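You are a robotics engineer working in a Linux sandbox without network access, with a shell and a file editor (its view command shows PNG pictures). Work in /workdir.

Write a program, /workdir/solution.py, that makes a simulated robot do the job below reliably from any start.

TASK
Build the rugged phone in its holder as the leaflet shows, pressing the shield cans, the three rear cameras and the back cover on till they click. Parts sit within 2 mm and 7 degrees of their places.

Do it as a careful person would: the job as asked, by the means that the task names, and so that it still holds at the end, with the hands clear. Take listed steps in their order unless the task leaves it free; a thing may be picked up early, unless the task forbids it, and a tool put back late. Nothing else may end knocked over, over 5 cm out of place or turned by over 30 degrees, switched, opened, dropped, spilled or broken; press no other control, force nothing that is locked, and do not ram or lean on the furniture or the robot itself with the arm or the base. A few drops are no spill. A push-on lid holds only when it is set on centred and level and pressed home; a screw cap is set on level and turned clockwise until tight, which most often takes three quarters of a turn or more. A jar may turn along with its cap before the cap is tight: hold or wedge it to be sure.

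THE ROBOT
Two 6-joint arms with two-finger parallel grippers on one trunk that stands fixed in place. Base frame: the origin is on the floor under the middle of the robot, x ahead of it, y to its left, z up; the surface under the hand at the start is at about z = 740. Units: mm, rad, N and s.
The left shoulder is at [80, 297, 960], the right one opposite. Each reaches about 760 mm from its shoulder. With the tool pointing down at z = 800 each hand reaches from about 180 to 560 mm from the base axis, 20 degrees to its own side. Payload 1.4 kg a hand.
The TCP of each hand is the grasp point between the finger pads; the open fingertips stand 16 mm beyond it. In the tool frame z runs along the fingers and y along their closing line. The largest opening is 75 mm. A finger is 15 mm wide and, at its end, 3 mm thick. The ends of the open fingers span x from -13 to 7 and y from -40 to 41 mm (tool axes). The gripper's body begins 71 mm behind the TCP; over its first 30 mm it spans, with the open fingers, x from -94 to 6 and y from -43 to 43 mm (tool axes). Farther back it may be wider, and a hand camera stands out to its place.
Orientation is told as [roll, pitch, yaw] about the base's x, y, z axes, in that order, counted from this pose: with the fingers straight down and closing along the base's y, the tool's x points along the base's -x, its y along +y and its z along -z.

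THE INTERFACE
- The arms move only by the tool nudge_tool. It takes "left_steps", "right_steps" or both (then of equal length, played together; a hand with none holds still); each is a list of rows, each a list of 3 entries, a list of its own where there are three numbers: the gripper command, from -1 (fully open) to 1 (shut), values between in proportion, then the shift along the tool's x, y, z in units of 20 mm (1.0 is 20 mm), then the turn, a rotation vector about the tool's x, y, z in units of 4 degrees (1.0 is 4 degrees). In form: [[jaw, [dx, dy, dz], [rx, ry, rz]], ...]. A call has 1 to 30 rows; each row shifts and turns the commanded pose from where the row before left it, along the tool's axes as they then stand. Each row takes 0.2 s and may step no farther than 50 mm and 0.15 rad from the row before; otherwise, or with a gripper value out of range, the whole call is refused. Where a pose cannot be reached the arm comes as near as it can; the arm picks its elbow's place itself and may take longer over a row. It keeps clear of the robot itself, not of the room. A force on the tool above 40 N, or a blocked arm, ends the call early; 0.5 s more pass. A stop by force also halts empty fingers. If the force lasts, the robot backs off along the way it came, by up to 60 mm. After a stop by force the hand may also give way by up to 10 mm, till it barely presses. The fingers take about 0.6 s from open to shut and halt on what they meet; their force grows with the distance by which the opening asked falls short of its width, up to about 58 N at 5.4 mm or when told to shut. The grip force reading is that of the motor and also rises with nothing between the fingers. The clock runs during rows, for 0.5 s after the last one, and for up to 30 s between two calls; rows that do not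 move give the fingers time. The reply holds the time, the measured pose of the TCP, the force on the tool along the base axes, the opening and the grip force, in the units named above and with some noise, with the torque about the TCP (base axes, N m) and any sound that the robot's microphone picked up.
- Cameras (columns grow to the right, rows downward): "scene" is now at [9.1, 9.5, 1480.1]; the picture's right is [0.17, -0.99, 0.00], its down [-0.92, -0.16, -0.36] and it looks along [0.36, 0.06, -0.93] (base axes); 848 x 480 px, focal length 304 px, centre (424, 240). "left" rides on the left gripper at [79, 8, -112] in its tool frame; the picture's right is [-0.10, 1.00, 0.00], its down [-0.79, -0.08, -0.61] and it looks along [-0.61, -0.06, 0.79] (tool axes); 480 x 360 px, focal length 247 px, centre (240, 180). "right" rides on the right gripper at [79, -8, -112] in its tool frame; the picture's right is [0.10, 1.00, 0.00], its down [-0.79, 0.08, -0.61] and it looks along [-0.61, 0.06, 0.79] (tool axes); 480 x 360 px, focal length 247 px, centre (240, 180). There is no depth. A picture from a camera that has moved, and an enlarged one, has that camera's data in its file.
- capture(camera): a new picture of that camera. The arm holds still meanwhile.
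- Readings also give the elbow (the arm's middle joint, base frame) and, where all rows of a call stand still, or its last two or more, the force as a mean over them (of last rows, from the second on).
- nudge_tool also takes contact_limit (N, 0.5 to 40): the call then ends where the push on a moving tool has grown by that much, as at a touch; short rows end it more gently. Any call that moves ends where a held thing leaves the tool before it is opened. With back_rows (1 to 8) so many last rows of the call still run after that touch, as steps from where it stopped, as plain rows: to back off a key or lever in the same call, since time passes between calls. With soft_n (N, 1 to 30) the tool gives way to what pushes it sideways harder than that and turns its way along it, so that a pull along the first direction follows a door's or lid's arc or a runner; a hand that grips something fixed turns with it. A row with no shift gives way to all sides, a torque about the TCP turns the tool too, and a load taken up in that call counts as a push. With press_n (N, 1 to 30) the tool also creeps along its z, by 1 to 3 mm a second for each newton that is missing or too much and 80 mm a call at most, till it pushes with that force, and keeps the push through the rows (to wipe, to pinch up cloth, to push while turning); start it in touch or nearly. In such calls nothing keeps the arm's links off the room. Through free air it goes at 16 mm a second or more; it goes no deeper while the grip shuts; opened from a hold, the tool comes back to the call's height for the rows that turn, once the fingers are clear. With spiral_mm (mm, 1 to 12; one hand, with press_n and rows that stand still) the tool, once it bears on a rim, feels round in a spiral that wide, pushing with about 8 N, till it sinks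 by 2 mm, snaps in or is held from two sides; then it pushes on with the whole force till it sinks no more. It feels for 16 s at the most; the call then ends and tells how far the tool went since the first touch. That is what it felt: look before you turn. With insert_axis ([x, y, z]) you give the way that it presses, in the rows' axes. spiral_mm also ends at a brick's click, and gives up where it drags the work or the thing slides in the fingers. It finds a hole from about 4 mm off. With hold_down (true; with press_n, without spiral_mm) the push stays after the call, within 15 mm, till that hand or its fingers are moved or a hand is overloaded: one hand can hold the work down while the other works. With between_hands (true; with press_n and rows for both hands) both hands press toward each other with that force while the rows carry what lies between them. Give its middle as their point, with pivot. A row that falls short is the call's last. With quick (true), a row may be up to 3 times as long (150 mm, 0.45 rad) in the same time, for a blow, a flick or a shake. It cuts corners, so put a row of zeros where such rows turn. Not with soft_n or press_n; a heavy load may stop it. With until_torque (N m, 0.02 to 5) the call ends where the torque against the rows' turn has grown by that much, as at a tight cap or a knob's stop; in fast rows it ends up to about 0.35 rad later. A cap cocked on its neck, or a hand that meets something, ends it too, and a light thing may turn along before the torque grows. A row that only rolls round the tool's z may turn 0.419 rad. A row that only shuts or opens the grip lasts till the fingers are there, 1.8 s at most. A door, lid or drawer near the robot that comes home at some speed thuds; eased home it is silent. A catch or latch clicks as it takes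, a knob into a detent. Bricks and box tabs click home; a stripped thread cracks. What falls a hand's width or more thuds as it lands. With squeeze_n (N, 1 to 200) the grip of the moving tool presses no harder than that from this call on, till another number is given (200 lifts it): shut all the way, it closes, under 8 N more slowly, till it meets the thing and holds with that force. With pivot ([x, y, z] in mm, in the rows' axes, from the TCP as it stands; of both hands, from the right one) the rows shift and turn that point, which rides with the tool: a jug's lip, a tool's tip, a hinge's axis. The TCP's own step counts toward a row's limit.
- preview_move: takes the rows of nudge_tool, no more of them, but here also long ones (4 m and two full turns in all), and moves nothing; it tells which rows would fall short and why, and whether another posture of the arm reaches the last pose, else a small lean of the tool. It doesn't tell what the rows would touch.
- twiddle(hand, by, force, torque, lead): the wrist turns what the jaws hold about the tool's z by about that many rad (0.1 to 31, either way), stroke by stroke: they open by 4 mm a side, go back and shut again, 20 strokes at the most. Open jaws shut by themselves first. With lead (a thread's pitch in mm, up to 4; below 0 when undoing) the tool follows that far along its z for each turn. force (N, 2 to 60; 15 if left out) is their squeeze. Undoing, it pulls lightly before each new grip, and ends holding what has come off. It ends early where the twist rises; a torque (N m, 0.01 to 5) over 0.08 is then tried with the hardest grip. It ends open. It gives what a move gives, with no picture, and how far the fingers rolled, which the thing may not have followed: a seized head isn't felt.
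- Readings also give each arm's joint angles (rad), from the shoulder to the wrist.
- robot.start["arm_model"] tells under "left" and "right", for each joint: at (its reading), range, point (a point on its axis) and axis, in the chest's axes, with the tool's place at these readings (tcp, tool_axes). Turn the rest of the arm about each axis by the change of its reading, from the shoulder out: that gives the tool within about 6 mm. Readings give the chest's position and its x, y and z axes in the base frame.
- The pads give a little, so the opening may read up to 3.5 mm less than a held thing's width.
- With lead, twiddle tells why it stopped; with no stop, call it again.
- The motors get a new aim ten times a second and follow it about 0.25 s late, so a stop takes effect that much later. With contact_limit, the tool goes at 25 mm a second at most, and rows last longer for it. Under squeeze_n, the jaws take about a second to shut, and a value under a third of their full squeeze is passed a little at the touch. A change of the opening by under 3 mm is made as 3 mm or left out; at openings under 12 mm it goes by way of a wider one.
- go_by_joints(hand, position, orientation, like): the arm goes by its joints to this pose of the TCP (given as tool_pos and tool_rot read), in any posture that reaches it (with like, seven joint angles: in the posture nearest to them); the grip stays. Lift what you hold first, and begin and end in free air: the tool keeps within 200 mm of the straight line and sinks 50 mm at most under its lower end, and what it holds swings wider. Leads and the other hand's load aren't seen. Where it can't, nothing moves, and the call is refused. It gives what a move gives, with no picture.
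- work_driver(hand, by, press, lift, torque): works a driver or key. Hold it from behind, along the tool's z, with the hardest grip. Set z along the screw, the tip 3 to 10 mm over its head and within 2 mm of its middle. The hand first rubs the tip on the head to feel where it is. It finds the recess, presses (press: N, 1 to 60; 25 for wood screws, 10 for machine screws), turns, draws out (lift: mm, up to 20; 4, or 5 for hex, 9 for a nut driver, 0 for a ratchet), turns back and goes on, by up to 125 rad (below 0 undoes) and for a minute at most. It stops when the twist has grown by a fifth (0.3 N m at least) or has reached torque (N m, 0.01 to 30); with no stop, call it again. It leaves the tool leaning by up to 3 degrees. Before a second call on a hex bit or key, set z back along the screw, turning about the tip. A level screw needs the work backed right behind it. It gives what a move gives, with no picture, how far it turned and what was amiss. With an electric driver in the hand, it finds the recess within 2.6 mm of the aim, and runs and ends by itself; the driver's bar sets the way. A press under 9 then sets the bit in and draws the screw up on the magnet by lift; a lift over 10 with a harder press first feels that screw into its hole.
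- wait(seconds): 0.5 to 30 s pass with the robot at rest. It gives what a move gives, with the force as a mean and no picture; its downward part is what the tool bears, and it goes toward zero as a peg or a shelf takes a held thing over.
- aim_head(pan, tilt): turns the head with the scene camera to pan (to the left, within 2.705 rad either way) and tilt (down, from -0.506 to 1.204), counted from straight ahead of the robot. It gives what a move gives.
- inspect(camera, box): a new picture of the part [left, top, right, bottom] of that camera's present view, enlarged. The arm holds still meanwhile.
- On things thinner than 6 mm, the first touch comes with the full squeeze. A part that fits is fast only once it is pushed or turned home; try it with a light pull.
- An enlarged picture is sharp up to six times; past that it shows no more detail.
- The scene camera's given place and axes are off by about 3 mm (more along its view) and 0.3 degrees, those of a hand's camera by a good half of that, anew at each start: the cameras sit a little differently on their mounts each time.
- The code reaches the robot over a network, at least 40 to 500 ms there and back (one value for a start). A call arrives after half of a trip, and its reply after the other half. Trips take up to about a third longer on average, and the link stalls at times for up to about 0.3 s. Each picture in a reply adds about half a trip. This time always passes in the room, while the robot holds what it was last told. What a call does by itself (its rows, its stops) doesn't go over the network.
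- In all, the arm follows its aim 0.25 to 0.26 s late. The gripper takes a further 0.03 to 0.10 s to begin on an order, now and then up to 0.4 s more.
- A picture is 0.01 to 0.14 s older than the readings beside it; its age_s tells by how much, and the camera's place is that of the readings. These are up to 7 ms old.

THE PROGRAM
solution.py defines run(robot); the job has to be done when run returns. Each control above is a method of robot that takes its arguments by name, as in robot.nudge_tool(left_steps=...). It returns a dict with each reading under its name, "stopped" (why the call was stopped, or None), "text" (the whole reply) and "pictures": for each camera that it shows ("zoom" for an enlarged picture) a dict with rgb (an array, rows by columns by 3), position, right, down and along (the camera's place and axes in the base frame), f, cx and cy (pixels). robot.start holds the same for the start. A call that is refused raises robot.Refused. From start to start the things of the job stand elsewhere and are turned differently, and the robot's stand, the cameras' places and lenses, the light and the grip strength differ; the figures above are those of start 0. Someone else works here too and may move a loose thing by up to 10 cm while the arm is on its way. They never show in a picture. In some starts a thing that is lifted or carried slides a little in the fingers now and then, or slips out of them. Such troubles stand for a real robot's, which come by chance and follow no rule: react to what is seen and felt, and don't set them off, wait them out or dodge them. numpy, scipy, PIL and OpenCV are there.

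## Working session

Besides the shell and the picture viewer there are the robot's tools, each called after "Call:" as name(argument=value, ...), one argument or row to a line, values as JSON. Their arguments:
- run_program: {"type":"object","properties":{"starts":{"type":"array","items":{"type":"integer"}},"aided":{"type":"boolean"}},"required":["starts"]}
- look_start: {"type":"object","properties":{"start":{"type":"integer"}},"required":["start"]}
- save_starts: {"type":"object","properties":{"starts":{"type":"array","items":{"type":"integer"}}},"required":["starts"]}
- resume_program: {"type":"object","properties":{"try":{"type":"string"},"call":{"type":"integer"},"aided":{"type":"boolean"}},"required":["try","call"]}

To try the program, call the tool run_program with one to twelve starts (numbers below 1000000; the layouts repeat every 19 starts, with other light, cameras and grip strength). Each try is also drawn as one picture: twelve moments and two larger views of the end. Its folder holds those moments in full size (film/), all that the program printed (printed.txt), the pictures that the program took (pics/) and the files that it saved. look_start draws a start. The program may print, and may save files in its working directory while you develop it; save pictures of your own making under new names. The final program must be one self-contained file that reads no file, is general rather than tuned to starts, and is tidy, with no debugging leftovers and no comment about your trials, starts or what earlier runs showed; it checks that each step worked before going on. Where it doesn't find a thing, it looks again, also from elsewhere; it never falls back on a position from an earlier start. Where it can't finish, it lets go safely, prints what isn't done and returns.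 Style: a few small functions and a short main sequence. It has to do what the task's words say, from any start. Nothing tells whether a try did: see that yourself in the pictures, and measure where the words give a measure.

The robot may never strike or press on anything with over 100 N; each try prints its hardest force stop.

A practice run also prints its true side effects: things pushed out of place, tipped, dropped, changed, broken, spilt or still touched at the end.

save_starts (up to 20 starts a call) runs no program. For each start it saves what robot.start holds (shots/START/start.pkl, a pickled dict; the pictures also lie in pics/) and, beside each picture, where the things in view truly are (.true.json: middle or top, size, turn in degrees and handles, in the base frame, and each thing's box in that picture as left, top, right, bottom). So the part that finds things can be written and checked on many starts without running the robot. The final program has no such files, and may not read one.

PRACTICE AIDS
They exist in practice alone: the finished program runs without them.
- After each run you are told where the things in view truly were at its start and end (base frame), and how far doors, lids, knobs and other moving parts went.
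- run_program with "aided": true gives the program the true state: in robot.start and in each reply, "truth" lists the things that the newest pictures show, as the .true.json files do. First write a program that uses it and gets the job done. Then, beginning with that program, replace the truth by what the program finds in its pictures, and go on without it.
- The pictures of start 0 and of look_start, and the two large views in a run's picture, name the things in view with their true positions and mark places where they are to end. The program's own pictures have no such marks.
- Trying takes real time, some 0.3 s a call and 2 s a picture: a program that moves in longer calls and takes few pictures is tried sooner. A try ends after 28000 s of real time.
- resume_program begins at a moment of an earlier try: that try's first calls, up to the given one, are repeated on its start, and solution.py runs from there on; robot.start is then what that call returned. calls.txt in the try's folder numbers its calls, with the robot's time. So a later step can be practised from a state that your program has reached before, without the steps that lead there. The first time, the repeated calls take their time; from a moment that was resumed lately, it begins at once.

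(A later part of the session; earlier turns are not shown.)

```bash
cd /workdir; cat src/a_head.py src/b_model.py src/c_geom.py src/e_arm.py
```

```text
from collections import Counter
from contextlib import suppress

import cv2
import numpy as np
from scipy.optimize import linprog
from scipy.spatial.transform import Rotation


# ---------------------------------------------------------------- shapes
# Lengths are in mm. The "mat frame" has its origin on the mat under the phone's middle, x across the phone and
# y toward its camera end. A shape is a list of upright solids, turned as the part lies in the phone.

MAT, TABLE, PINK, NAVY = (85, 145, 200), (165, 160, 150), (230, 175, 185), (40, 50, 110)
WHITE, SILVER, STEEL, GREY = (232, 228, 212), (205, 203, 200), (120, 145, 170), (135, 135, 137)
DARK, CHARCOAL, BLACK, JET, ORANGE, BROWN = (70, 70, 70), (60, 60, 60), (50, 50, 50), (38, 38, 38), (228, 128, 48), (150, 75, 30)
PCB, GREEN, RED, BLUE, GOLD = (50, 78, 136), (35, 115, 55), (235, 95, 85), (65, 100, 195), (205, 165, 75)
FOAM, FLOOR, PCB_TOP, WALL = 7.85, 15.4, 1.45, 2.5
SIDES = (-1, 1)


def box(x, y, sx, sy, z0, z1, top, side=None, corner=0.0):
    """One solid: middle, half sizes, heights, corner radius, colour of its top and of its sides."""
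    return [[x, y, sx / 2, sy / 2, z0, z1, corner, *top, *(side or np.multiply(top, 0.75))]]


def disc(x, y, d, z0, z1, top, side=None):
    return box(x, y, d, d, z0, z1, top, side, d / 2)


def label(x, y, sx, sy, z, colour, corner=0.0):
    return box(x, y, sx, sy, z - 0.3, z + 0.05, colour, colour, corner)


def dot(x, y, d, z, colour):
    return label(x, y, d, d, z, colour, d / 2)


def join(shapes):
    return sum(shapes, [])


def fence(x, y, sx, sy, z0, z1, thick, colour, side):
    """Four walls round an opening of sx by sy."""
    return join(box(x + s * (sx + thick) / 2, y, thick, sy + 2 * thick, z0, z1, colour, side)
                + box(x, y + s * (sy + thick) / 2, sx, thick, z0, z1, colour, side) for s in SIDES)


def pocket(x, y, sx, sy, floor=ORANGE, wall=BROWN):
    return label(x, y, sx + 0.5, sy + 0.5, FLOOR, floor) + fence(x, y, sx + 0.5, sy + 0.5, FLOOR, FLOOR + 1.5, 1.1, GREY, wall) \
        + fence(x, y, sx + 2.7, sy + 2.7, FLOOR, FLOOR + WALL, 0.4, GREY, GREY)


def socket(x, y, sx, sy):
    top = PCB_TOP + WALL
    return label(x, y, sx + 0.8, sy + 0.8, PCB_TOP, BLACK) + fence(x, y, sx + 0.8, sy + 0.8, PCB_TOP, top - 1.15, 0.9, SILVER, BLACK) \
        + fence(x, y, sx + 2.6, sy + 2.6, top - 1.2, top, 0.35, SILVER, SILVER) + fence(x, y, sx + 3.3, sy + 3.3, PCB_TOP, top, 0.03, SILVER, PCB)


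def lens(size, ring):
    return box(0, 0, size - 0.15, size - 0.15, 0, 5.7, SILVER, STEEL, 1) + label(0, 0, size - 1.45, size - 1.45, 6.45, BLACK) \
        + disc(0, 0, size - 2.3, 6.5, 8.35, ring) + dot(0, 0, size - 4.55, 8.35, BLACK) + dot(0, 0, size * 0.29, 8.4, NAVY)


def can(size, columns, colour, side):
    return box(0, 0, size - 0.2, 9.8, 0, 3.7, colour, side, 1) \
        + join(dot(4 * k - 2 * columns + 2, 2 * s, 0.95, 3.95, DARK) for k in range(columns) for s in SIDES)


def window(x0, x1, x, size):
    """The strip of the bracket's plate from x0 to x1, with a square window at x."""
    return join(box((a + b) / 2, 0, b - a, 35, 3.9, 5.5, CHARCOAL) for a, b in ((x0, x - size / 2), (x + size / 2, x1))) \
        + join(box(x, (a + b) / 2, size, b - a, 3.9, 5.5, CHARCOAL) for a, b in ((-17.5, 6.5 - size / 2), (6.5 + size / 2, 17.5)))


MAT_SHAPE = box(-62.2, 0, 328.6, 698.8, -8, 0, MAT, (150, 130, 90), 5)
MAT_MIDDLE = np.array([*MAT_SHAPE[0][:2], 0])
HOLDER = box(0, 0, 108, 198, 0, 11.55, WHITE, (170, 175, 170), 7) + join(
    box(45.25 * a, 78.4 * b, 6.1, 30, 11.55, 14.8, WHITE) + box(26.8 * a, 90.3 * b, 30.9, 6.1, 11.55, 14.8, WHITE) for a in SIDES for b in SIDES)
FRAME = box(0, 0, 81.8, 171.9, 11.55, FLOOR, GREY, BLACK, 10) + join(
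    box(38.1 * s, 0, 1.5, 151.5, FLOOR, FLOOR + WALL, GREY, DARK) + box(0, 83.1 * s, 61.5, 1.5, FLOOR, FLOOR + WALL, GREY, DARK) for s in SIDES) \
    + pocket(26, 74, 12, 12) + pocket(0, 74, 20, 12) + pocket(-26, 74, 15, 12) + pocket(26.25, -56.5, 17.5, 15) + pocket(-21, -56.5, 28, 15) \
    + pocket(32.6, 14, 5, 20) + pocket(-32.6, -34, 5, 20) + pocket(0, -10, 54, 70, DARK, BLACK) + dot(5, -56.5, 13.5, FLOOR + 1.45, ORANGE) \
    + join(disc(x, y, 2.9, FLOOR, 25.4, GOLD, (150, 105, 30)) for x, y in ((30, 36.5), (-32.5, 36.5), (32.5, -34), (-32.5, 14), (17, -72), (-12, -72)))
ANTENNA = box(0, 0, 4.95, 20, 0, 6.15, GREEN, corner=1) + join(label(0, 4.72 * k, 3.1, 3.1, 6.2, (240, 210, 110)) for k in (-1.5, -0.5, 0.5, 1.5))
SHAPES = {
    'main board': box(0, 0, 71.9, 35, 0, PCB_TOP, PCB, corner=2) + socket(22.5, 6.5, 12, 12) + socket(1, 6.5, 14, 14)
    + socket(-23, 6.5, 17, 17) + socket(14, -10.5, 17, 10) + socket(-16, -10.5, 24, 10),
    'headphone socket': box(0, 0, 14.95, 11.9, 0, 6.3, WHITE, corner=1) + label(0, 0, 5.4, 11.3, 6.35, BLACK),
    'earpiece': box(0, 0, 19.75, 11.75, 0, 6.35, BLACK, corner=1) + label(0, 0, 16.1, 8.55, 6.4, (150, 150, 145), 2),
    'selfie camera': box(0, 0, 11.8, 11.8, 0, 5.3, CHARCOAL, JET, 1) + disc(0, 0, 8, 5.3, 6.9, CHARCOAL, BLACK) + dot(0, 0, 6.6, 6.9, JET)
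    + dot(0, 0, 2.6, 6.95, NAVY),
    'long shield can': can(24, 5, SILVER, STEEL),
    'short shield can': can(17, 3, GOLD, (115, 115, 70)),
    'large camera': lens(17, BLACK),
    'medium camera': lens(14, BLUE),
    'small camera': lens(12, (200, 55, 45)),
    'camera bracket': window(-36, -10, -23, 18.6) + window(-10, 12, 1, 15.6) + window(12, 36, 22.5, 13.6),
    'loudspeaker': box(0, 0, 27.75, 14.7, 0, 6.8, BLACK, corner=1) + label(0, 0, 22.55, 10.6, 6.85, (150, 150, 145), 2.5),
    'vibration motor': disc(0, 0, 12.9, 0, 6, (170, 170, 165), STEEL) + dot(0, 0, 9.1, 6.55, BLUE),
    'sim reader': box(0, 0, 17.25, 14.65, 0, 5.8, SILVER, STEEL, 1) + label(0, 0, 14.75, 6.05, 5.9, (85, 80, 65)),
    'charge port board': box(0, 0, 46, 14, 0, PCB_TOP, PCB, corner=1) + box(0.1, -3.3, 8.6, 7.6, PCB_TOP, 4.35, (155, 150, 142), GREY, 1)
    + join(label(*mark, PCB_TOP, GREY) for mark in ((15.1, -1, 3.4, 3.4), (-18.2, -4.95, 1.6, 3.7), (-16.75, -1.95, 1.7, 1.9), (-12.8, 4.8, 1.6, 2)))
    + label(15.1, -1, 2.6, 2.6, PCB_TOP + 0.05, BLACK),
    'port guard': box(0, 0, 50, 14.1, 3.9, 5.45, WHITE, corner=1.5) + join(box(21.7 * s, 0, 1.5, 11.7, 0, 3.9, WHITE) for s in SIDES)
    + dot(17, 2.1, 3.9, 5.45, GREY) + dot(-12, 2.1, 3.9, 5.45, GREY),
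    'far antenna strip': ANTENNA,
    'near antenna strip': ANTENNA,
    'battery': box(0, 0, 53.9, 70.1, 0, 7, (215, 212, 212), (160, 170, 185), 2) + label(0, 30.45, 52.3, 7.65, 7, RED)
    + box(0, 36.6, 12, 3.8, 0.8, 4.3, (205, 125, 50)),
    'charging coil': box(0, 0, 72, 56, 0, 1.4, DARK, corner=2.5) + disc(0, 0, 41.6, 1.4, 4.4, (190, 120, 70), (110, 60, 30)) + dot(0, 0, 16.6, 4.4, DARK),
    'back cover': box(0, 3.9, 81.7, 171.3, 0, 14.85, (225, 115, 60), (160, 70, 30), 9) + box(0, 58.15, 67.8, 24, 14.85, 15.45, BLACK, corner=4)
    + box(0, 0, 25.2, 71.5, 14.85, 23.4, BLACK, corner=4),
}
# The kit's foam blocks: middle, size, and the turn in degrees of the part that belongs on each.
KIT = {
    'main board': (3, 160, 49.8, 21.8, 0), 'headphone socket': (43, 322, 12, 9, 0), 'earpiece': (43, 225, 9, 17, 90),
    'selfie camera': (43, 275, 9, 9, 0), 'long shield can': (-27, 225, 21, 7, 0), 'short shield can': (-27, 275, 7, 14, 90),
    'large camera': (-97, 225, 14, 14, 0), 'medium camera': (-97, 275, 11, 11, 0), 'small camera': (-97, 322, 9, 9, 0),
    'camera bracket': (-132, 160, 69.9, 30, 0), 'loudspeaker': (43, -255, 25, 12, 0), 'vibration motor': (43, -315, 10, 10, 0),
    'sim reader': (-22, -255, 12, 14.5, 90), 'charge port board': (-127, -255, 35.9, 9.9, 0), 'port guard': (-127, -315, 45.9, 10.8, 0),
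    'far antenna strip': (-12, -315, 4.9, 17, 0), 'near antenna strip': (-57, -315, 4.9, 17, 0),
    'battery': (13, -170, 39.9, 54, 0), 'charging coil': (-122, -170, 53.9, 40, 0),
}
BOARD = MAT_SHAPE + join(box(x, y, sx, sy, 0, FOAM, PINK, (185, 140, 160)) for x, y, sx, sy, _ in KIT.values())
# The parts in the leaflet's order: the place in the phone, the part that it is measured from, the width to grip
# across x and across y, and how far above its underside the fingers end, either way or each way.
PARTS = {
    'main board': ((0, 47.5, 17.5), None, (72, 35), -0.4),
    'headphone socket': ((-26, 74, FLOOR), None, (15, 12), 2.9),
    'earpiece': ((0, 74, FLOOR), None, (20, 12), 2.9),
    'selfie camera': ((26, 74, FLOOR), None, (12, 12), 3.0),
    'long shield can': ((-16, -10.5, PCB_TOP), 'main board', (24, 10), 1.5),
    'short shield can': ((14, -10.5, PCB_TOP), 'main board', (17, 10), 1.5),
    'large camera': ((-23, 6.5, PCB_TOP), 'main board', (17, 17), 2.6),
    'medium camera': ((1, 6.5, PCB_TOP), 'main board', (14, 14), 2.6),
    'small camera': ((22.5, 6.5, PCB_TOP), 'main board', (12, 12), 2.6),
    'camera bracket': ((0, 47.5, 17.4 + PCB_TOP), None, (72, 35), (2.2, 3.4)),
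    'loudspeaker': ((-21, -56.5, FLOOR), None, (28, 15), 3.2),
    'vibration motor': ((5, -56.5, FLOOR), None, (13, 13), 2.8),
    'sim reader': ((26.25, -56.5, FLOOR), None, (17.5, 15), 2.7),
    'charge port board': ((0, -74.1, 17.4), None, (46, 14), -0.6),
    'port guard': ((0, -74.1, 17.4 + PCB_TOP), None, (50, 14), (2.2, 3.4)),
    'far antenna strip': ((32.6, 14, FLOOR), None, (5, 20), 2.9),
    'near antenna strip': ((-32.6, -34, FLOOR), None, (5, 20), 2.9),
    'battery': ((0, -10, FLOOR), None, (54, 70), 2.8),
    'charging coil': ((0, -10, FLOOR + 7), None, (41.6, 41.6), 1.75),
    'back cover': ((0, -3.9, FLOOR), None, (25.5, 71), 16.3),
}
ROUND = ('vibration motor', 'charging coil')
FIRM = (BOARD, HOLDER, FRAME, SHAPES['main board'])
THIN = ('main board', 'charge port board')
# Parts that come down at a slant toward y, to pass their neighbours, and parts that the fingers may open only so far round.
SLANTS, SNUG = {'battery': -0.17}, {'charging coil': 8}
# How far from its place a part may seem to lie, where that is less than usual: farther off, the battery rides on its pocket's wall.
PLAY = {'battery': 1.5}
# Wide parts, whose size in a picture tells how far off they are.
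FLAT = (*THIN, 'camera bracket', 'port guard', 'battery', 'charging coil')
CLICKS = ('long shield can', 'short shield can', 'large camera', 'medium camera', 'small camera', 'back cover')
# ---------------------------------------------------------------- poses

def pose(p=(0, 0, 0), rotation=np.eye(3)):
    T = np.eye(4)
    T[:3, :3], T[:3, 3] = rotation, p
    return T


def turn(axes, *degrees):
    return Rotation.from_euler(axes, degrees if len(degrees) > 1 else degrees[0], degrees=True).as_matrix()


def flat(x, y, z, yaw=0.0):
    return pose((x, y, z), turn('z', yaw))


def inv(T):
    return pose(-T[:3, :3].T @ T[:3, 3], T[:3, :3].T)


def carry(T, points):
    return np.asarray(points, float) @ T[:3, :3].T + T[:3, 3]


def step_pose(step):
    return pose(step[:3], Rotation.from_rotvec(step[3:]).as_matrix())


def step_of(T):
    return np.r_[T[:3, 3], Rotation.from_matrix(T[:3, :3]).as_rotvec()]


def yaw_of(T):
    return np.degrees(np.arctan2(T[1, 0], T[0, 0]))


def lean_of(T):
    return np.degrees(np.arccos(np.clip(T[2, 2], -1, 1)))


def unit(v):
    return v / (np.linalg.norm(v, axis=-1, keepdims=True) + 1e-9)




# ---------------------------------------------------------------- arms
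# A hand's pose has its origin between the ends of the fingers, y along the closing line, z up the fingers and
# x away from its camera.

UPRIGHT = np.diag([-1.0, 1.0, -1.0])
TIPS = pose((2, 0, 16), UPRIGHT)
JOINTS = [0, 1, 3, 4, 5, 6]
STIFFNESS = np.array([80, 80, 80, 10, 10, 10]) * 1000.0
FRICTION = np.array([0.0045, 0.013, 0.009, 0.007, 0.0085, 0.005])
SLACK, BENT, CARRY, NEAR = 0.0025, 0.42, 48, 340
# A finger's sections: height, the far edge's x and the thickness.
FINGER = np.array([[0, 8, 3.2], [20, 26, 7.5], [60, 67, 24], [75, 80, 27]])
# The front edge of the plate that the arms stand on, in the base frame.
PLATE = np.array([163, 0, 856])
# Balls round the hand's bulk, the camera first: their middles in the hand's frame, and their radii.
BULK, RADII = np.array([(-77, 0, 128, 1), *((x, 50 * s, 71, 1) for x in (1, 92) for s in SIDES)]), np.array([24, 10, 10, 10, 10])
FINGERTIPS = np.array([[-4, -39.35, 0.85], [-4, 39.35, 0.85]])


class Failed(Exception):
    """A step didn't work."""


class Stopped(Failed):
    """The robot ended a move early."""


class Lost(Failed):
    """A part isn't where it was."""


def hand_pose(p, yaw, tilt):
    return pose(p, turn('yz', -tilt, yaw))


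class Chain:
    """The joints and links of one arm, in the base frame."""

    def __init__(self, start, side):
        model, chest = start['arm_model'][side], np.array(start['chest position'])
        self.at, self.range = np.array(model['at'])[JOINTS], np.array(model['range'])[JOINTS].T + [[0.02], [-0.02]]
        self.range[0, 2] = BENT
        self.points, self.axes = np.array(model['point'])[JOINTS] + chest, unit(np.array(model['axis'])[JOINTS])
        self.home = pose(model['tcp'] + chest, Rotation.from_matrix(np.transpose(model['tool_axes'])).as_matrix()) @ TIPS

    def forward(self, q):
        """The hand's poses and Jacobians for rows of joint angles."""
        q = np.atleast_2d(q)
        spins = Rotation.from_rotvec(((q - self.at)[..., None] * self.axes).reshape(-1, 3)).as_matrix().reshape(-1, 6, 3, 3)
        T, axes, points = np.tile(np.eye(4), (len(q), 1, 1)), np.zeros((len(q), 6, 3)), np.zeros((len(q), 6, 3))
        for j in range(6):
            axes[:, j], points[:, j] = T[:, :3, :3] @ self.axes[j], T[:, :3, :3] @ self.points[j] + T[:, :3, 3]
            T[:, :3, :3] = T[:, :3, :3] @ spins[:, j]
            T[:, :3, 3] = points[:, j] - T[:, :3, :3] @ self.points[j]
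        T = T @ self.home
        return T, np.concatenate([np.cross(axes, T[:, None, :3, 3] - points), axes], 2).mT

    def inverse(self, T, q=None, rounds=20, offsets=0):
        """Joint angles for the hand's poses, and by how many mm each falls short."""
        T, scale = np.reshape(T, (-1, 4, 4)), np.array([1, 1, 1, 200, 200, 200])
        if q is None:
            bearing = np.arctan2(*(T[:, :2, 3] - self.points[0, :2]).T[::-1])
            roll = (np.arctan2(-T[:, 0, 1], T[:, 1, 1]) - bearing + np.pi) % (2 * np.pi) - np.pi
            mirror = np.sign(self.axes[0, 2])
            q = np.c_[mirror * bearing, np.tile([0.8, 1.3, 1.0, 1.57], (len(T), 1)), -mirror * roll]
        q = np.atleast_2d(q)
        for _ in range(rounds):
            now, J = self.forward(q + offsets)
            gap = scale * np.c_[T[:, :3, 3] - now[:, :3, 3], Rotation.from_matrix(T[:, :3, :3] @ now[:, :3, :3].mT).as_rotvec()]
            J, step = J * scale[:, None], 0 * q
            for _ in range(2):
                J = J * ~((q <= self.range[0]) & (step < 0) | (q >= self.range[1]) & (step > 0))[:, None]
                step = np.linalg.solve(J.mT @ J + 4 * np.eye(6), J.mT @ gap[..., None])[..., 0]
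            q = np.clip(q + step / np.maximum(1, np.abs(step).max(1, keepdims=True) / 0.3), *self.range)
        return q, np.linalg.norm(gap, axis=1)
< truncated lines 281-304 >
...reply[self.side + '_tool_rot']).as_matrix() @ UPRIGHT
        self.snapped |= 'snap' in reply['text'] or 'click' in reply['text']
        self.reading = pose(reply[self.side + '_tool_pos'], axes) @ TIPS
        q = self.inverse(self.reading, np.array(reply[self.side + '_joint angles'])[JOINTS], 2)[0][0]
        moved, self.q = np.abs(q - self.q).sum(), q
        self.turret = np.clip(self.turret, q[0] - SLACK, q[0] + SLACK)
        self.cov[:6, :6] += np.eye(6) * 0.002 ** 2 * min(moved, 1)
        self.drag_cov[:, 0, 0] += np.array([0.001, 0.003, 0.003, 0.003, 0.002, 0.001]) ** 2 * moved ** 2 + 0.0003 ** 2

    def offsets(self, q, errors):
        return errors[:6] + np.r_[0, errors[6:9], 0, 0] * self.forward(q)[1][:, 2] / 300

    def pose(self, change=0):
        """Where the hand truly is, in the mat frame."""
        errors = self.errors + change
        return inv(flat(*errors[9:])) @ self.forward(np.r_[self.turret, self.q[1:]] + self.offsets(self.q, errors))[0][0]

    def angles(self, targets):
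        """What the joints read with the hand at poses in the mat frame, and by how many mm each falls short."""
        targets = flat(*self.errors[9:]) @ targets
        q = self.inverse(targets, rounds=12)[0]
        offsets = self.offsets(q - self.errors[:6], self.errors)
        return self.inverse(targets, q - offsets, 6, offsets)

    def reach(self, target):
        q, short = self.angles(target)
        if short[0] > 1:
            raise Failed('a pose is out of reach')
        return q[0]

    def learn(self, seen, cov):
        """Corrects the errors by the camera's pose as a picture shows it."""
        ahead = self.mount @ pose((0, 0, FOCUS))
        back = inv(self.pose() @ ahead)
        H = np.transpose([step_of(back @ self.pose(d * 1e-5) @ ahead) / 1e-5 for d in np.eye(13)])
        gain = self.cov @ H.T @ np.linalg.inv(H @ self.cov @ H.T + cov)
        self.errors = self.errors + gain @ step_of(back @ seen @ pose((0, 0, FOCUS)))
        self.cov = self.cov - gain @ H @ self.cov
        self.cov = (self.cov + self.cov.T) / 2

    def row(self, start, end, share=1.0):
        """The robot's row for a share of the way from one aim to another."""
        step = share * step_of(TIPS @ inv(start) @ end @ inv(TIPS))
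        return [float(np.clip(1 - self.jaw / 37.5, -1, 1)), list(step[:3] / 20), list(np.degrees(step[3:]) / 4)]

    def send(self, commands, **options):
        """Moves through the commanded joint angles, one row each, or more where the steps are long."""
        rows = []
        for aim in self.forward(np.clip(commands, *self.range))[0]:
            step = step_of(TIPS @ inv(self.aim) @ aim @ inv(TIPS))
            for k in range(int(max(np.linalg.norm(step[:3]) / 45, np.linalg.norm(step[3:]) / 0.14)) + 1, 0, -1):
                rows.append(self.row(self.aim, aim, 1 / k))
                self.aim = self.aim @ inv(TIPS) @ step_pose(np.r_[np.multiply(rows[-1][1], 20), np.radians(rows[-1][2]) * 4]) @ TIPS
        self.command = commands[-1]
        for first in range(0, len(rows), 30):
            self.note(self.robot.nudge_tool(**{self.side + '_steps': rows[first:first + 30]}, **options))
            why = self.reply['stopped'] or ('out of reach' in self.reply['text'] and 'the arm fell short')
            if why:
                say('STOP', why, self.force, self.width, self.reply['text'].splitlines()[-1][:200])
                self.aim, self.command = self.reading, self.q + self.drag[:, 0]
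                self.reset()
                raise Stopped(why)

    def reset(self):
        """Sets the robot's own aim to the command anew: the two drift apart over many moves."""
        command = np.clip(self.command, *self.range)
        aim = self.forward(command)[0][0]
        tool = aim @ inv(TIPS)
        with suppress(self.robot.Refused):
            self.note(self.robot.go_by_joints(hand=self.side, position=list(tool[:3, 3]), like=list(np.insert(command, 2, 0)),
                                              orientation=list(Rotation.from_matrix(tool[:3, :3] @ UPRIGHT).as_euler('xyz'))))
            self.aim = aim

    def trailed(self, command, way):
        """Learns from how far the joints have stayed behind a command after a free move the given ways."""
        H = np.c_[np.ones(6), way]
        PH = np.einsum('jab,jb->ja', self.drag_cov, H)
        gain = PH / ((PH * H).sum(1) + 0.003 ** 2)[:, None]
        self.drag += gain * np.clip(command - self.q - (self.drag * H).sum(1), -0.012, 0.012)[:, None]
        self.drag_cov -= gain[:, :, None] * PH[:, None]

    def rise(self, q, slant=0):
        """Joint steps that raise the fingertips by 1 mm, at a slant toward y, with every joint in motion so that none sticks."""
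        J = self.forward(q)[1][0]
        return np.linalg.solve(np.vstack([J[:3], np.eye(6)[[0, 2, 5]]]), [0, slant, 1, 0.0008, -0.0016, 0.0006])

    def column(self, q, heights, way=-1, slant=0):
        """Commands that go down (-1) or up (1) through the given heights above the joint angles."""
        up = self.rise(q, slant)
        return q + self.drag[:, 0] + way * self.drag[:, 1] * np.sign(up) + np.outer(heights, up)

    def leaning(self, q, ways):
        """Commands that stay at the joint angles, and take up so much of the friction against going down (-1) or up (1)."""
        return self.column(q, np.zeros(len(ways)), np.c_[ways])

    def over(self, target, height, slant=0):
        """The pose that the hand passes at a height on its way down to a target."""
        q = self.reach(target)
        low, high = self.forward([q, q + height * self.rise(q, slant)])[0]
        return pose(target[:3, 3] + (0, slant * height, height), (target @ inv(low) @ high)[:3, :3])

    def bearing(self, q, forces):
        """Commands that press straight down from the joint angles with the given forces."""
        return self.column(q, [0]) - np.outer(forces, self.forward(q)[1][0, 2] / STIFFNESS)

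    def miss(self, target):
        """How far the fingertips are from a pose: ahead, along the closing line and above it."""
        return (self.pose() - target)[:3, 3] @ turn('z', np.degrees(np.arctan2(-target[0, 1], target[1, 1])))

    def come_down(self, target, height=20, before=None):
        """Comes straight down to a pose in free air from above it."""
        q = self.reach(target) - np.r_[SLACK, np.zeros(5)]
        if before is None:
            before = self.column(self.q, np.array([0.15, 0.4, 0.8]) * max(target[2, 3] + height - self.pose()[2, 3], 0), 1)
        commands = [*before, *self.column(q, height * np.array([1, 1, 0.6, 0.3, 0.12, 0.04, 0]))]
        self.send([*commands, commands[-1], q + self.drag[:, 0]])
        self.trailed(commands[-1], -np.sign(self.rise(q)))
        self.turret = self.q[0] + SLACK

    def settle(self, target, tolerance, tries=4):
        """Comes down to a pose anew, so many times at most, till it is met. Tells whether no move was needed."""
        for count in range(tries):
            say('    settle', count, self.miss(target))
            if (np.abs(self.miss(target)) < tolerance).all():
                return not count
            self.come_down(target)
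        return False

    def bear(self, target, force, slant=0):
        """Sinks onto a pose from a little above it, bears on it with a force and eases off, as no click is heard between calls."""
        q = self.reach(target) - np.r_[SLACK, np.zeros(5)]
        self.send([*self.column(q, self.miss(target)[2] * np.array([0.85, 0.6, 0.35, 0.15, 0.05, 0]), slant=slant),
                   *self.bearing(q, force * np.array([0.1, 0.25, 0.5, 0.75, 1, 1, 1, 1, 0.6, 0.2])), *self.leaning(q, [-0.8, -0.45])])
        self.turret = self.q[0] + SLACK

    def push(self, force):
        """Presses straight down from where the fingers bear, up to a force, and eases off again."""
        with suppress(Stopped):
            self.send([*self.bearing(self.q, force * np.r_[0:9, 8, 8, 6, 4, 2, 1, 0] / 8), *self.leaning(self.q, [-0.5, 0])])
        say('  press', self.side, force, self.snapped, self.force)

    def lift(self, height):
        """Goes straight up."""
        self.send([*self.leaning(self.q, [0.5]), *self.column(self.q, [0, 2, 5, min(9, height), height, height], 1)])

    def meets_body(self, commands):
        """Asks the robot whether its own body is in the way of the commands."""
        aims = [self.aim, *self.forward(np.clip(commands, *self.range))[0]]
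        return min(aim[0, 3] for aim in aims) < NEAR and 'body' in self.robot.preview_move(
            **{self.side + '_steps': [self.row(start, end) for start, end in zip(aims, aims[1:])]})['text']

    def route(self, target, level=CARRY):
        """Commands that lead round the robot's body to a level above a pose, and that level's height. None if there is no such way."""
        q, height = self.reach(target), max(20, level - target[2, 3])
        ends = np.array([self.command, self.column(q, [height])[0]])
        places = self.forward(ends)[0][:, :3, 3]
        count = int(max(np.linalg.norm(places[1] - places[0]) / 22, np.abs(ends[1] - ends[0]).max() / 0.09)) + 2
        share = (1 - np.cos(np.pi * np.arange(1, count) / count))[:, None] / 2
        path = ends[0] + share * (ends[1] - ends[0])
        poses = self.forward(path)[0]
        for bulge in (0, 40, 90):
            poses[:, :3, 3] = places[0] + share * (places[1] - places[0]) + np.sqrt(np.sin(np.pi * share)) * (bulge, 0, 0)
            path = self.inverse(poses, path, 6)[0]
            if not self.meets_body([*path[::count // 24 + 1], *self.column(q, [height, 0])]):
                return path, height
            if bulge == 90: say('    body', self.side, bulge, target[:3, 3], round(yaw_of(target)), round(lean_of(target)))
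        return None

    def can_go(self, target):
        """Whether there is a way to a pose, with some room to spare toward the robot."""
        with suppress(Failed):
            return (flat(*self.errors[9:]) @ target)[0, 3] > NEAR or self.route(pose((-4, 0, -4)) @ target) is not None
        return False

    def go(self, target, jaw, level=CARRY):
        """Goes up to a level, and only there takes on an opening of the fingers, over to a pose and down to it."""
        self.parked = False
        if self.pose()[2, 3] < level - 3:
            self.lift(level - self.pose()[2, 3])
        self.jaw = jaw
        self.reset()
        route = self.route(target, level)
        if route is None:
            raise Failed("the robot's body is in the way")
        self.come_down(target, route[1], route[0])

    def park(self):
        if not self.parked:
            self.go(inv(flat(*self.errors[9:])) @ hand_pose((250, 400 if self.side == 'left' else -400, 950), 0, 0), self.jaw)
        self.parked = True

    def grip(self, jaw, **options):
        self.jaw = jaw
        self.send([self.command] * 2, **options)

    def view(self, box=None):
        """A new picture of the hand's camera, or of a part of its view, with the fingers and the robot's plate masked."""
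        if box is None:
            picture = self.robot.capture(camera=self.side)['pictures'][self.side]
        else:
            picture = self.robot.inspect(camera=self.side, box=[float(b) for b in box])['pictures']['zoom']
        view = View(picture, self.mount, box is not None)
        for s in SIDES:
            corners = np.array([[(x, s * (self.width / 2 + y), z) for x in (-5.3, far) for y in (-0.2, thick + 1)] for z, far, thick in FINGER])
            for k in range(len(FINGER) - 1):
                outline = cv2.convexHull(np.rint(view.pixels(corners[k:k + 2].reshape(-1, 3))).astype(np.int32))
                cv2.fillConvexPoly(view.free, outline, 0)
        view.free[max(0, int(view.pixels(np.array([-5, 40, 74]))[1])):] = 0
        view.T = self.pose() @ self.mount
        eye = flat(*self.errors[9:]) @ view.T
        if eye[2, 3] > PLATE[2]:
            normal = np.cross(PLATE + (8, 0, 0) - eye[:3, 3], (0, 1, 0)) @ eye[:3, :3]
            v, u = np.indices(view.free.shape)
            view.free[normal[0] * (u - view.centre[0]) + normal[1] * (v - view.centre[1]) + normal[2] * view.f < 0] = 0
        view.free = cv2.erode(view.free, np.ones((7, 7), np.uint8))
        return view

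    def find_eye(self):
        """The camera's place on the hand, by where it shows the open fingertips against the mat. None if they aren't clear."""
        rays = []
        for point in FINGERTIPS:
            middle = View(self.robot.start['pictures'][self.side], self.mount).pixels(point)
            view = self.view(np.r_[middle - (40, 30), middle + (40, 30)])
            view.T, tip = self.mount, fingertip(view)
            if tip is None:
                return None
            rays.append(view.rays(tip[None])[0])
        across = np.eye(3) - np.einsum('ka,kb->kab', rays, rays)
        eye = np.linalg.lstsq(np.vstack(across), np.einsum('kab,kb->ka', across, FINGERTIPS).ravel())[0]
        miss = np.abs(np.einsum('kab,kb->ka', across, FINGERTIPS - eye)).max()
        say('tips', self.side, round(miss, 3), eye - self.mount[:3, 3])
        return eye if miss < 0.4 and np.linalg.norm(eye - self.mount[:3, 3]) < 9 else None

    def look(self, things, others=(), close=None):
        """Looks, finds the hand's true pose by the things of known place, and gives the views.

        close: a point in the mat frame and the size in mm of what is to be seen enlarged round it.
        """
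        views = [self.view()]
        guess, best = views[0].T, (0, None, None)
        for reach, roll in ((0, 0), (40, 0), (60, 4), (60, -4), (60, 8), (60, -8)):
            views[0].T = guess @ inv(self.mount) @ flat(0, 0, 0, roll) @ self.mount
            best = max(best, (*place_camera(views, things, others, reach), views[0].T), key=lambda b: b[0])
            if best[0] > 0.6:
                break
        share, cov, views[0].T = best
        self.share = [share]
        if share < 0.4:
            say('NO BEARINGS', share)
            raise Failed('the hand camera finds no bearings')
        if close is not None:
            point, size = close
            half = np.clip(size / 2 * views[0].f / np.linalg.norm(point - guess[:3, 3]), 40, 200) * np.array([1, 0.75])
            middle = np.clip(views[0].pixels(point), half, (480, 360) - half)
            views.append(self.view(np.r_[middle - half, middle + half]))
            views[1].T = views[0].T
            # The phone has some play in its holder, so the holder doesn't count for a close look at something small.
            things, holder = ([thing for thing in things if (thing[0] is HOLDER and size < 200) == wanted] for wanted in (False, True))
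            share, cov = place_camera(views, things, [*others, *holder], 0, rounds=(8, 5, 3))
            self.share += [share]
        self.learn(views[0].T, 4 * cov + np.diag([0.03] * 3 + [0.0008] * 3) ** 2)
        for view in views:
            view.T = self.pose() @ self.mount
        return views
```

```bash
cd /workdir; cat src/f_plan.py; cat dev/hooks.py dev/pre.py dev/mk.sh
```

```text
# ---------------------------------------------------------------- planning

TILTS = np.arange(-30, 41, 5)
# How much wider than a part the fingers may open, and what a tight opening costs where it is taken and where it is let go.
GAPS, TIGHT = (22, 12, 8, 5, 3.5), (15, 6)
SPOTS = np.array([(x, y, 0.0) for x in range(-200, 81, 20) for y in range(-320, 321, 20)])


def above(T, height):
    return pose((0, 0, height)) @ T


def kit_place(name):
    x, y, _, _, yaw = KIT[name]
    return flat(x, y, FOAM, yaw)


def extent(name):
    """A part's size along x and y, and its height."""
    solids = np.asarray(SHAPES[name])
    return np.r_[2 * (np.abs(solids[:, :2]) + solids[:, 2:4]).max(0), solids[:, 5].max()]


def patch(size, step):
    """Points all over a rectangle round the origin."""
    return np.array([(x, y, 0) for x in np.linspace(-size[0] / 2, size[0] / 2, int(size[0] / step) + 2)
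                     for y in np.linspace(-size[1] / 2, size[1] / 2, int(size[1] / step) + 2)])


def heights(things, points):
    """The top of whatever stands under each point."""
    top = np.full(len(points), -8.0)
    for solids, T in things:
        local = carry(inv(T), points)
        solids = np.asarray(solids)
        solids = solids[((solids[:, :2] + solids[:, 2:4] > local[:, :2].min(0)) & (solids[:, :2] - solids[:, 2:4] < local[:, :2].max(0))).all(1)]
        beyond = np.maximum(np.abs(local[:, None, :2] - solids[:, :2]) - solids[:, 2:4] + solids[:, 6:7], 0)
        inside = np.linalg.norm(beyond, axis=2) <= solids[:, 6]
        top = np.maximum(top, np.where(inside, points[:, 2:] + solids[:, 5] - local[:, 2:], -8).max(1, initial=-8))
    return top


def bare(things, points, overhang=0):
    """Whether only the mat lies under the points, or the table up to so many mm beside the mat."""
    return (np.abs(points - MAT_MIDDLE)[:, :2] < np.add(MAT_SHAPE[0][2:4], overhang)).all() and heights(things, points).max() < 0.5


def overlap(things, hand, width, gap, margin=0):
    """How much higher the hand has to be for its fingers to clear the things by a margin while they open from a width by a gap."""
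    points = []
    for z in (0, 1.5, 3, 5, 8, 12):
        far, thick = (np.interp(z, FINGER[:, 0], FINGER[:, k]) for k in (1, 2))
        points += [(x, s * (width / 2 + y), z) for x in np.linspace(-5.5 - margin, far + 0.5 + margin, 9) for s in SIDES
                   for y in np.linspace(0.4, thick + gap / 2 + 0.3 + margin, 7)]
    points = carry(hand, points)
    return (heights(things, points) - points[:, 2]).max()


def strain(arm, hands):
    """What it costs an arm to work at each of the poses: infinite where it can't."""
    q, short = arm.angles(np.array(hands))
    room = np.minimum(q - arm.range[0], arm.range[1] - q)
    # How far the hand stays from the robot's plate, and its camera ahead of that.
    beyond = (arm.forward(q)[0] @ BULK.T)[:, [0, 2]] - PLATE[[0, 2], None]
    clear, ahead = (np.linalg.norm(np.maximum(beyond, 0), axis=1) - RADII).min(1), beyond[:, 0, 0]
    cost = (np.maximum(0.35 - room, 0) * (1, 1, 5, 10, 10, 5)).sum(1) + np.interp(clear, (-10, 7, 30), (10, 2.3, 0)) + 0.05 * np.maximum(55 - ahead, 0)
    # The straighter the elbow, the more the hand wanders.
    cost += np.interp(q[:, 2], (0.5, 0.7, 0.9, 1.2), (8, 4, 1.2, 0))
    return np.where((short < 0.5) & (room.min(1) > 0.1) & (clear > -10) & (ahead > 7), cost, np.inf)


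class Grip:
    """A way to hold a part: the arm, the hand's pose and its level axes in the part's frame, the part's width there, and the cost."""

    def __init__(self, arm, name, yaw, tilt, shift):
        self.arm, self.name, self.yaw, self.tilt = arm, name, yaw, tilt
        self.width, low = (np.broadcast_to(pair, 2)[int(yaw % 180 == 0)] for pair in PARTS[name][2:])
        # The fingertips' lowest corner, and how far from the part's middle it goes for the pads to bear evenly.
        corner, ahead = (-5, -np.interp(tilt, (0, 10, 20, 35), (6.5, 5, 3.5, 2))) if tilt >= 0 else (8, max(7 + 0.28 * tilt, 1))
        self.axes = flat(0, 0, low, yaw) @ pose((-shift, 0, 0))
        self.hand = self.axes @ hand_pose((ahead * (0.7 if name in ROUND else 1), 0, 0), 0, tilt) @ pose((-corner, 0, 0))
        self.cost = ((tilt - 7) / 14) ** 2 + (shift / 20) ** 2 + 2.5 * arm.setbacks[name, yaw]
        self.widest = SNUG.get(name, 75 - self.width)
        self.gaps, self.held = np.minimum(GAPS[:2], self.widest), None

    def holds(self):
        """Whether the fingers stand as far apart as they do on the part."""
        return -3 - self.width / 40 < self.arm.width - self.width < 1.2

    def make_room(self, ends, things):
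        """Chooses how far to open at the source (0) and the goal (1), and holds higher where the fingers need it."""
        raised = 0
        for end, T in ends.items():
            # At the goal the fingers may come to rest on firm things; else they have to clear everything.
            near = [(solids, above(at, -1.1 if end and any(solids is firm for firm in FIRM) else 0.3))
                    for solids, at in (*things, (SHAPES[self.name], T))]
            options = [(max(overlap(near, T @ self.hand, self.width, gap - 2 * end * (gap < 6), max(gap - 5, 0) / 5), 0), gap)
                       for gap in np.minimum(GAPS[end:], self.widest)]
            lift, self.gaps[end] = min(options, key=lambda option: 6 * option[0] + TIGHT[end] / option[1])
            raised = max(raised, lift)
        self.hand = above(self.hand, raised)
        self.cost += 6 * raised + (TIGHT / self.gaps).sum() - 1 if raised < 1.2 else np.inf


def best_grip(arm, name, yaw, ends, things):
    """The best grip of an arm on a part from one side, for its source (0), its goal (1) or both."""
    shifts = (0, -18, 18) if PARTS[name][2][yaw % 180 > 0] > 50 else (0,)
    grips = [Grip(arm, name, yaw, tilt, shift) for tilt in TILTS for shift in shifts]
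    for grip, cost in zip(grips, sum(strain(arm, [T @ grip.hand for grip in grips]) for T in ends.values())):
        grip.cost += cost
    best, least = None, np.inf
    for grip in sorted(grips, key=lambda grip: grip.cost):
        if grip.cost < least:
            grip.make_room(ends, things)
        if grip.cost < least and (0 not in ends or arm.can_go(ends[0] @ grip.hand)):
            best, least = grip, grip.cost
    return best


def good_grips(arms, name, ends, things):
    """The best grips on a part from its different sides, the best of all first."""
    # The cover goes on held by the ends of its handle: held across, it hides the holder's ends from the camera.
    step = 30 if name in ROUND else 180 if name == 'back cover' and 1 in ends else 90
    grips = (best_grip(arm, name, yaw, ends, things) for arm in arms for yaw in range(0, 360, step))
    return sorted(filter(None, grips), key=lambda grip: grip.cost)[:6]


def free_places(name, near, goal, things):
    """Where a part may be set down on its way from a point to its goal. A thin one can be taken well only from its foam block."""
    if name in THIN:
        return [kit_place(name) @ flat(0, 0, 0, yaw) for yaw in (0, 180)]
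    size = extent(name)[:2] + 24
    spots = sorted(SPOTS[::2], key=lambda spot: np.linalg.norm(spot - near) + np.linalg.norm(spot - goal[:3, 3]))
    spots = [spot for spot in spots if bare(things, spot + patch([size.min()] * 2, 7))][:24]
    return [T for spot in spots for yaw in range(0, 360, 15) for T in [flat(*spot, yaw)] if bare(things, carry(T, patch(size, 7)), size.max() / 4)]


def stopover(arms, name, grips, near, goal, things):
    """The cost, the one of the grips, and the free place near a point that are best for taking a part on to its goal."""
    places, legs = free_places(name, near, goal, things), [grips, good_grips(arms, name, {1: goal}, things)]
    if not (places and all(legs)):
        return np.inf, None, None
    first, second = (np.array([grip.cost + strain(grip.arm, [T @ grip.hand for T in places]) for grip in leg]) for leg in legs)
    costs = first + second.min(0) + [1.5 * (heights(things, carry(T, patch(extent(name)[:2] + 44, 7))).max() > 0.5) for T in places]
    grip, place = np.unravel_index(costs.argmin(), costs.shape)
    return costs.min(), grips[grip], places[place]


def plan(arms, name, source, goal, things, detour):
    """The grip for a part and where to put it: at its goal, or at a stopover if that saves more than a detour costs."""
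    best = [(grip.cost, grip, goal) for grip in good_grips(arms, name, {0: source, 1: goal}, things)]
    if not best or best[0][0] > detour + 1:
        cost, grip, place = stopover(arms, name, good_grips(arms, name, {0: source}, things), source[:3, 3], goal, things)
        best.append((cost + detour, grip, place))
    cost, grip, place = min(best, key=lambda option: option[0])
    if cost == np.inf:
        raise Failed('no grip suits the ' + name)
    return grip, place


def best_hand(arms, point, spot, tilts=TILTS):
    """The arm and the hand's pose that best bring a spot of the hand's frame to a point."""
    turns = np.array([(yaw, tilt) for yaw in range(-180, 180, 15) for tilt in tilts])
    hands = [hand_pose(point, yaw, tilt) @ pose(np.negative(spot)) for yaw, tilt in turns]
    costs = np.array([strain(arm, hands) + (((turns - (0, 8)) / (150, 9)) ** 2).sum(1) for arm in arms])
    for arm, hand in zip(*np.unravel_index(np.argsort(costs, axis=None)[:40], costs.shape)):
        if costs[arm, hand] < np.inf and arms[arm].can_go(hands[hand]):
            return arms[arm], hands[hand]
    raise Failed('a place is out of reach')
import time
T0=time.time()
def draw(view,edges,s=2,reach=3):
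    im=cv2.resize(view.rgb.astype(np.uint8)[...,::-1],None,fx=s,fy=s,interpolation=cv2.INTER_CUBIC)
    m=cv2.resize(view.free,im.shape[1::-1],interpolation=cv2.INTER_NEAREST)==0
    im[m]=im[m]//2+np.array([60,0,60],np.uint8)
    for e in edges:
        if not len(e.points): continue
        f,st=peaks(e.responses(reach),np.zeros(len(e.points)),1.0)
        for p,ok in zip(view.pixels(e.points),(st>.35)&(abs(f)<1.2)):
            cv2.circle(im,tuple(np.rint(((p+.5)*s-.5)*16).astype(int)),16,(0,255,0) if ok else (0,0,255),-1,cv2.LINE_AA,4)
    return im
_locate=locate; COUNT=[0]
def locate(solids,guess,views,others,spread,reach=0,axes=np.eye(4)):
    T,share=_locate(solids,guess,views,others,spread,reach,axes)
    if reach: return T,share
    COUNT[0]+=1
    name=[n for n in SHAPES if SHAPES[n] is solids]
    pickle.dump(dict(name=name,guess=guess,T=T,share=share,spread=spread,reach=reach,axes=axes,others=[(np.asarray(s,np.float32),t) for s,t in others],views=[dict(jpg=cv2.imencode('.png',v.rgb.astype(np.uint8))[1],f=v.f,centre=v.centre,enlarged=v.enlarged,free=cv2.imencode('.png',v.free)[1],T=v.T) for v in views]),open('loc%03d.pkl'%COUNT[0],'wb'))
    with open('log.txt','a') as f: f.write('[%d]'%COUNT[0])
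    return T,share
def brief(T):
    s=step_of(T); return '%s %s'%(s[:3],np.degrees(s[3:]).round(1))
_search=search
def search(solids,view,known,*a):
    COUNT[0]+=1; v=view
    pickle.dump(dict(name=[n for n in SHAPES if SHAPES[n] is solids],args=a,others=[(np.asarray(s,np.float32),t) for s,t in known],views=[dict(jpg=cv2.imencode('.png',v.rgb.astype(np.uint8))[1],f=v.f,centre=v.centre,enlarged=True,free=cv2.imencode('.png',v.free)[1],T=v.T)]),open('loc%03d.pkl'%COUNT[0],'wb'))
    with open('log.txt','a') as f: f.write('[%d]'%COUNT[0])
    return _search(solids,view,known,*a)
def resumed(robot,start,upto,extra={}):
    """A bench at a later moment: the parts before upto lie in the phone."""
    first=pickle.load(open('/workdir/shots/%d/start.pkl'%(start%19),'rb'))
    now=dict(robot.start); now['arm_model']=first['arm_model']; pics={}
    for side in ('left','right'):
        pics[side]=robot.capture(camera=side)['pictures'][side]
    now['pictures']=pics
    now.update({k:v for k,v in robot.wait(seconds=0.5).items() if k!='pictures'}); robot.start=now
    bench=Bench(robot)
    for arm in bench.arms: arm.errors[9:12]=*ORG[start%19],748; arm.jaw=arm.width
    bench.where.pop('camera bracket')
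    for name in list(PARTS)[:list(PARTS).index(upto) if upto else None]: bench.where[name]=bench.goal(name)
    bench.where.update(extra)
    return bench
_run=run
def run(robot):
    cap=robot.capture
    def capture(**k):
        r=cap(**k)
        if 'truth' in r:
            with open('truth.pkl','ab') as f: pickle.dump((COUNT[0],r['clock'] if 'clock' in r else None,r['truth']),f)
        return r
    try: robot.capture=capture
    except Exception as e: say('no hook',e)
    _run(robot)
def pack(v): return dict(jpg=cv2.imencode('.png',v.rgb.astype(np.uint8))[1],f=v.f,centre=v.centre,enlarged=v.enlarged,free=cv2.imencode('.png',v.free)[1],T=v.T)
def dump_looks():
    _look=Arm.look
    def look(self,things,others=(),close=None):
        before=self.pose(); views=_look(self,things,others,close); COUNT[0]+=1
        pickle.dump(dict(name=['look'],before=before@self.mount,T=self.pose(),share=self.share[-1],mount=self.mount,things=[(np.asarray(s,np.float32),t) for s,t in things],others=[(np.asarray(s,np.float32),t) for s,t in others],views=[pack(v) for v in views]),open('loc%03d.pkl'%COUNT[0],'wb'))
        say('   look',COUNT[0],self.pose()[:3,3],'change',(self.pose()-before)[:3,3])
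        return views
    Arm.look=look
def in_hand(bench,grip,views):
    T=grip.arm.pose()@grip.held; name=grip.name
    spread=(2,0.1,1 if name in FLAT else 0.1,0.3,2,3 if name in ROUND else 0.3)
    found,share=locate(SHAPES[name],T,views,bench.things(name),spread,0,grip.axes)
    pickle.dump((grip.axes,grip.hand,grip.held),open('ax%03d.pkl'%COUNT[0],'wb'))
    return '%.2f %s'%(share,brief(inv(T@grip.axes)@found@grip.axes))
import pickle
ORG={0:(410,86),1:(560,-64),2:(510,-14),3:(410,-14),4:(460,86),5:(460,86),6:(510,-14),7:(460,86),8:(460,36),9:(510,86),10:(410,86),11:(460,-14),12:(560,136),13:(410,86),14:(510,36),15:(510,-14),16:(460,36),17:(510,136),18:(510,86)}
np.set_printoptions(precision=2,suppress=True,linewidth=200)
def say(*a):
    with open('log.txt','a') as f: print(*a,file=f)
def kit_things(skip=()):
    return [(BOARD,np.eye(4)),(HOLDER,np.eye(4)),(FRAME,np.eye(4))]+[(SHAPES[n],flat(k[0],k[1],FOAM,k[4])) for n,k in KIT.items() if n in SHAPES and n not in skip and n!='camera bracket']
def true_origin(robot):
    t={x['name']:x for x in robot.start['truth']}
    k=[n for n in ('earpiece','main board','loudspeaker','charging coil','sim reader','large camera','port guard') if n in t][0]
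    O=np.array(t[k]['centre'])-[*KIT[k][:2],0]; O[2]=748
    return O
#!/bin/bash
cd /workdir; cat src/[a-x]_*.py dev/pre.py dev/hooks.py dev/$1.py > solution.py
```

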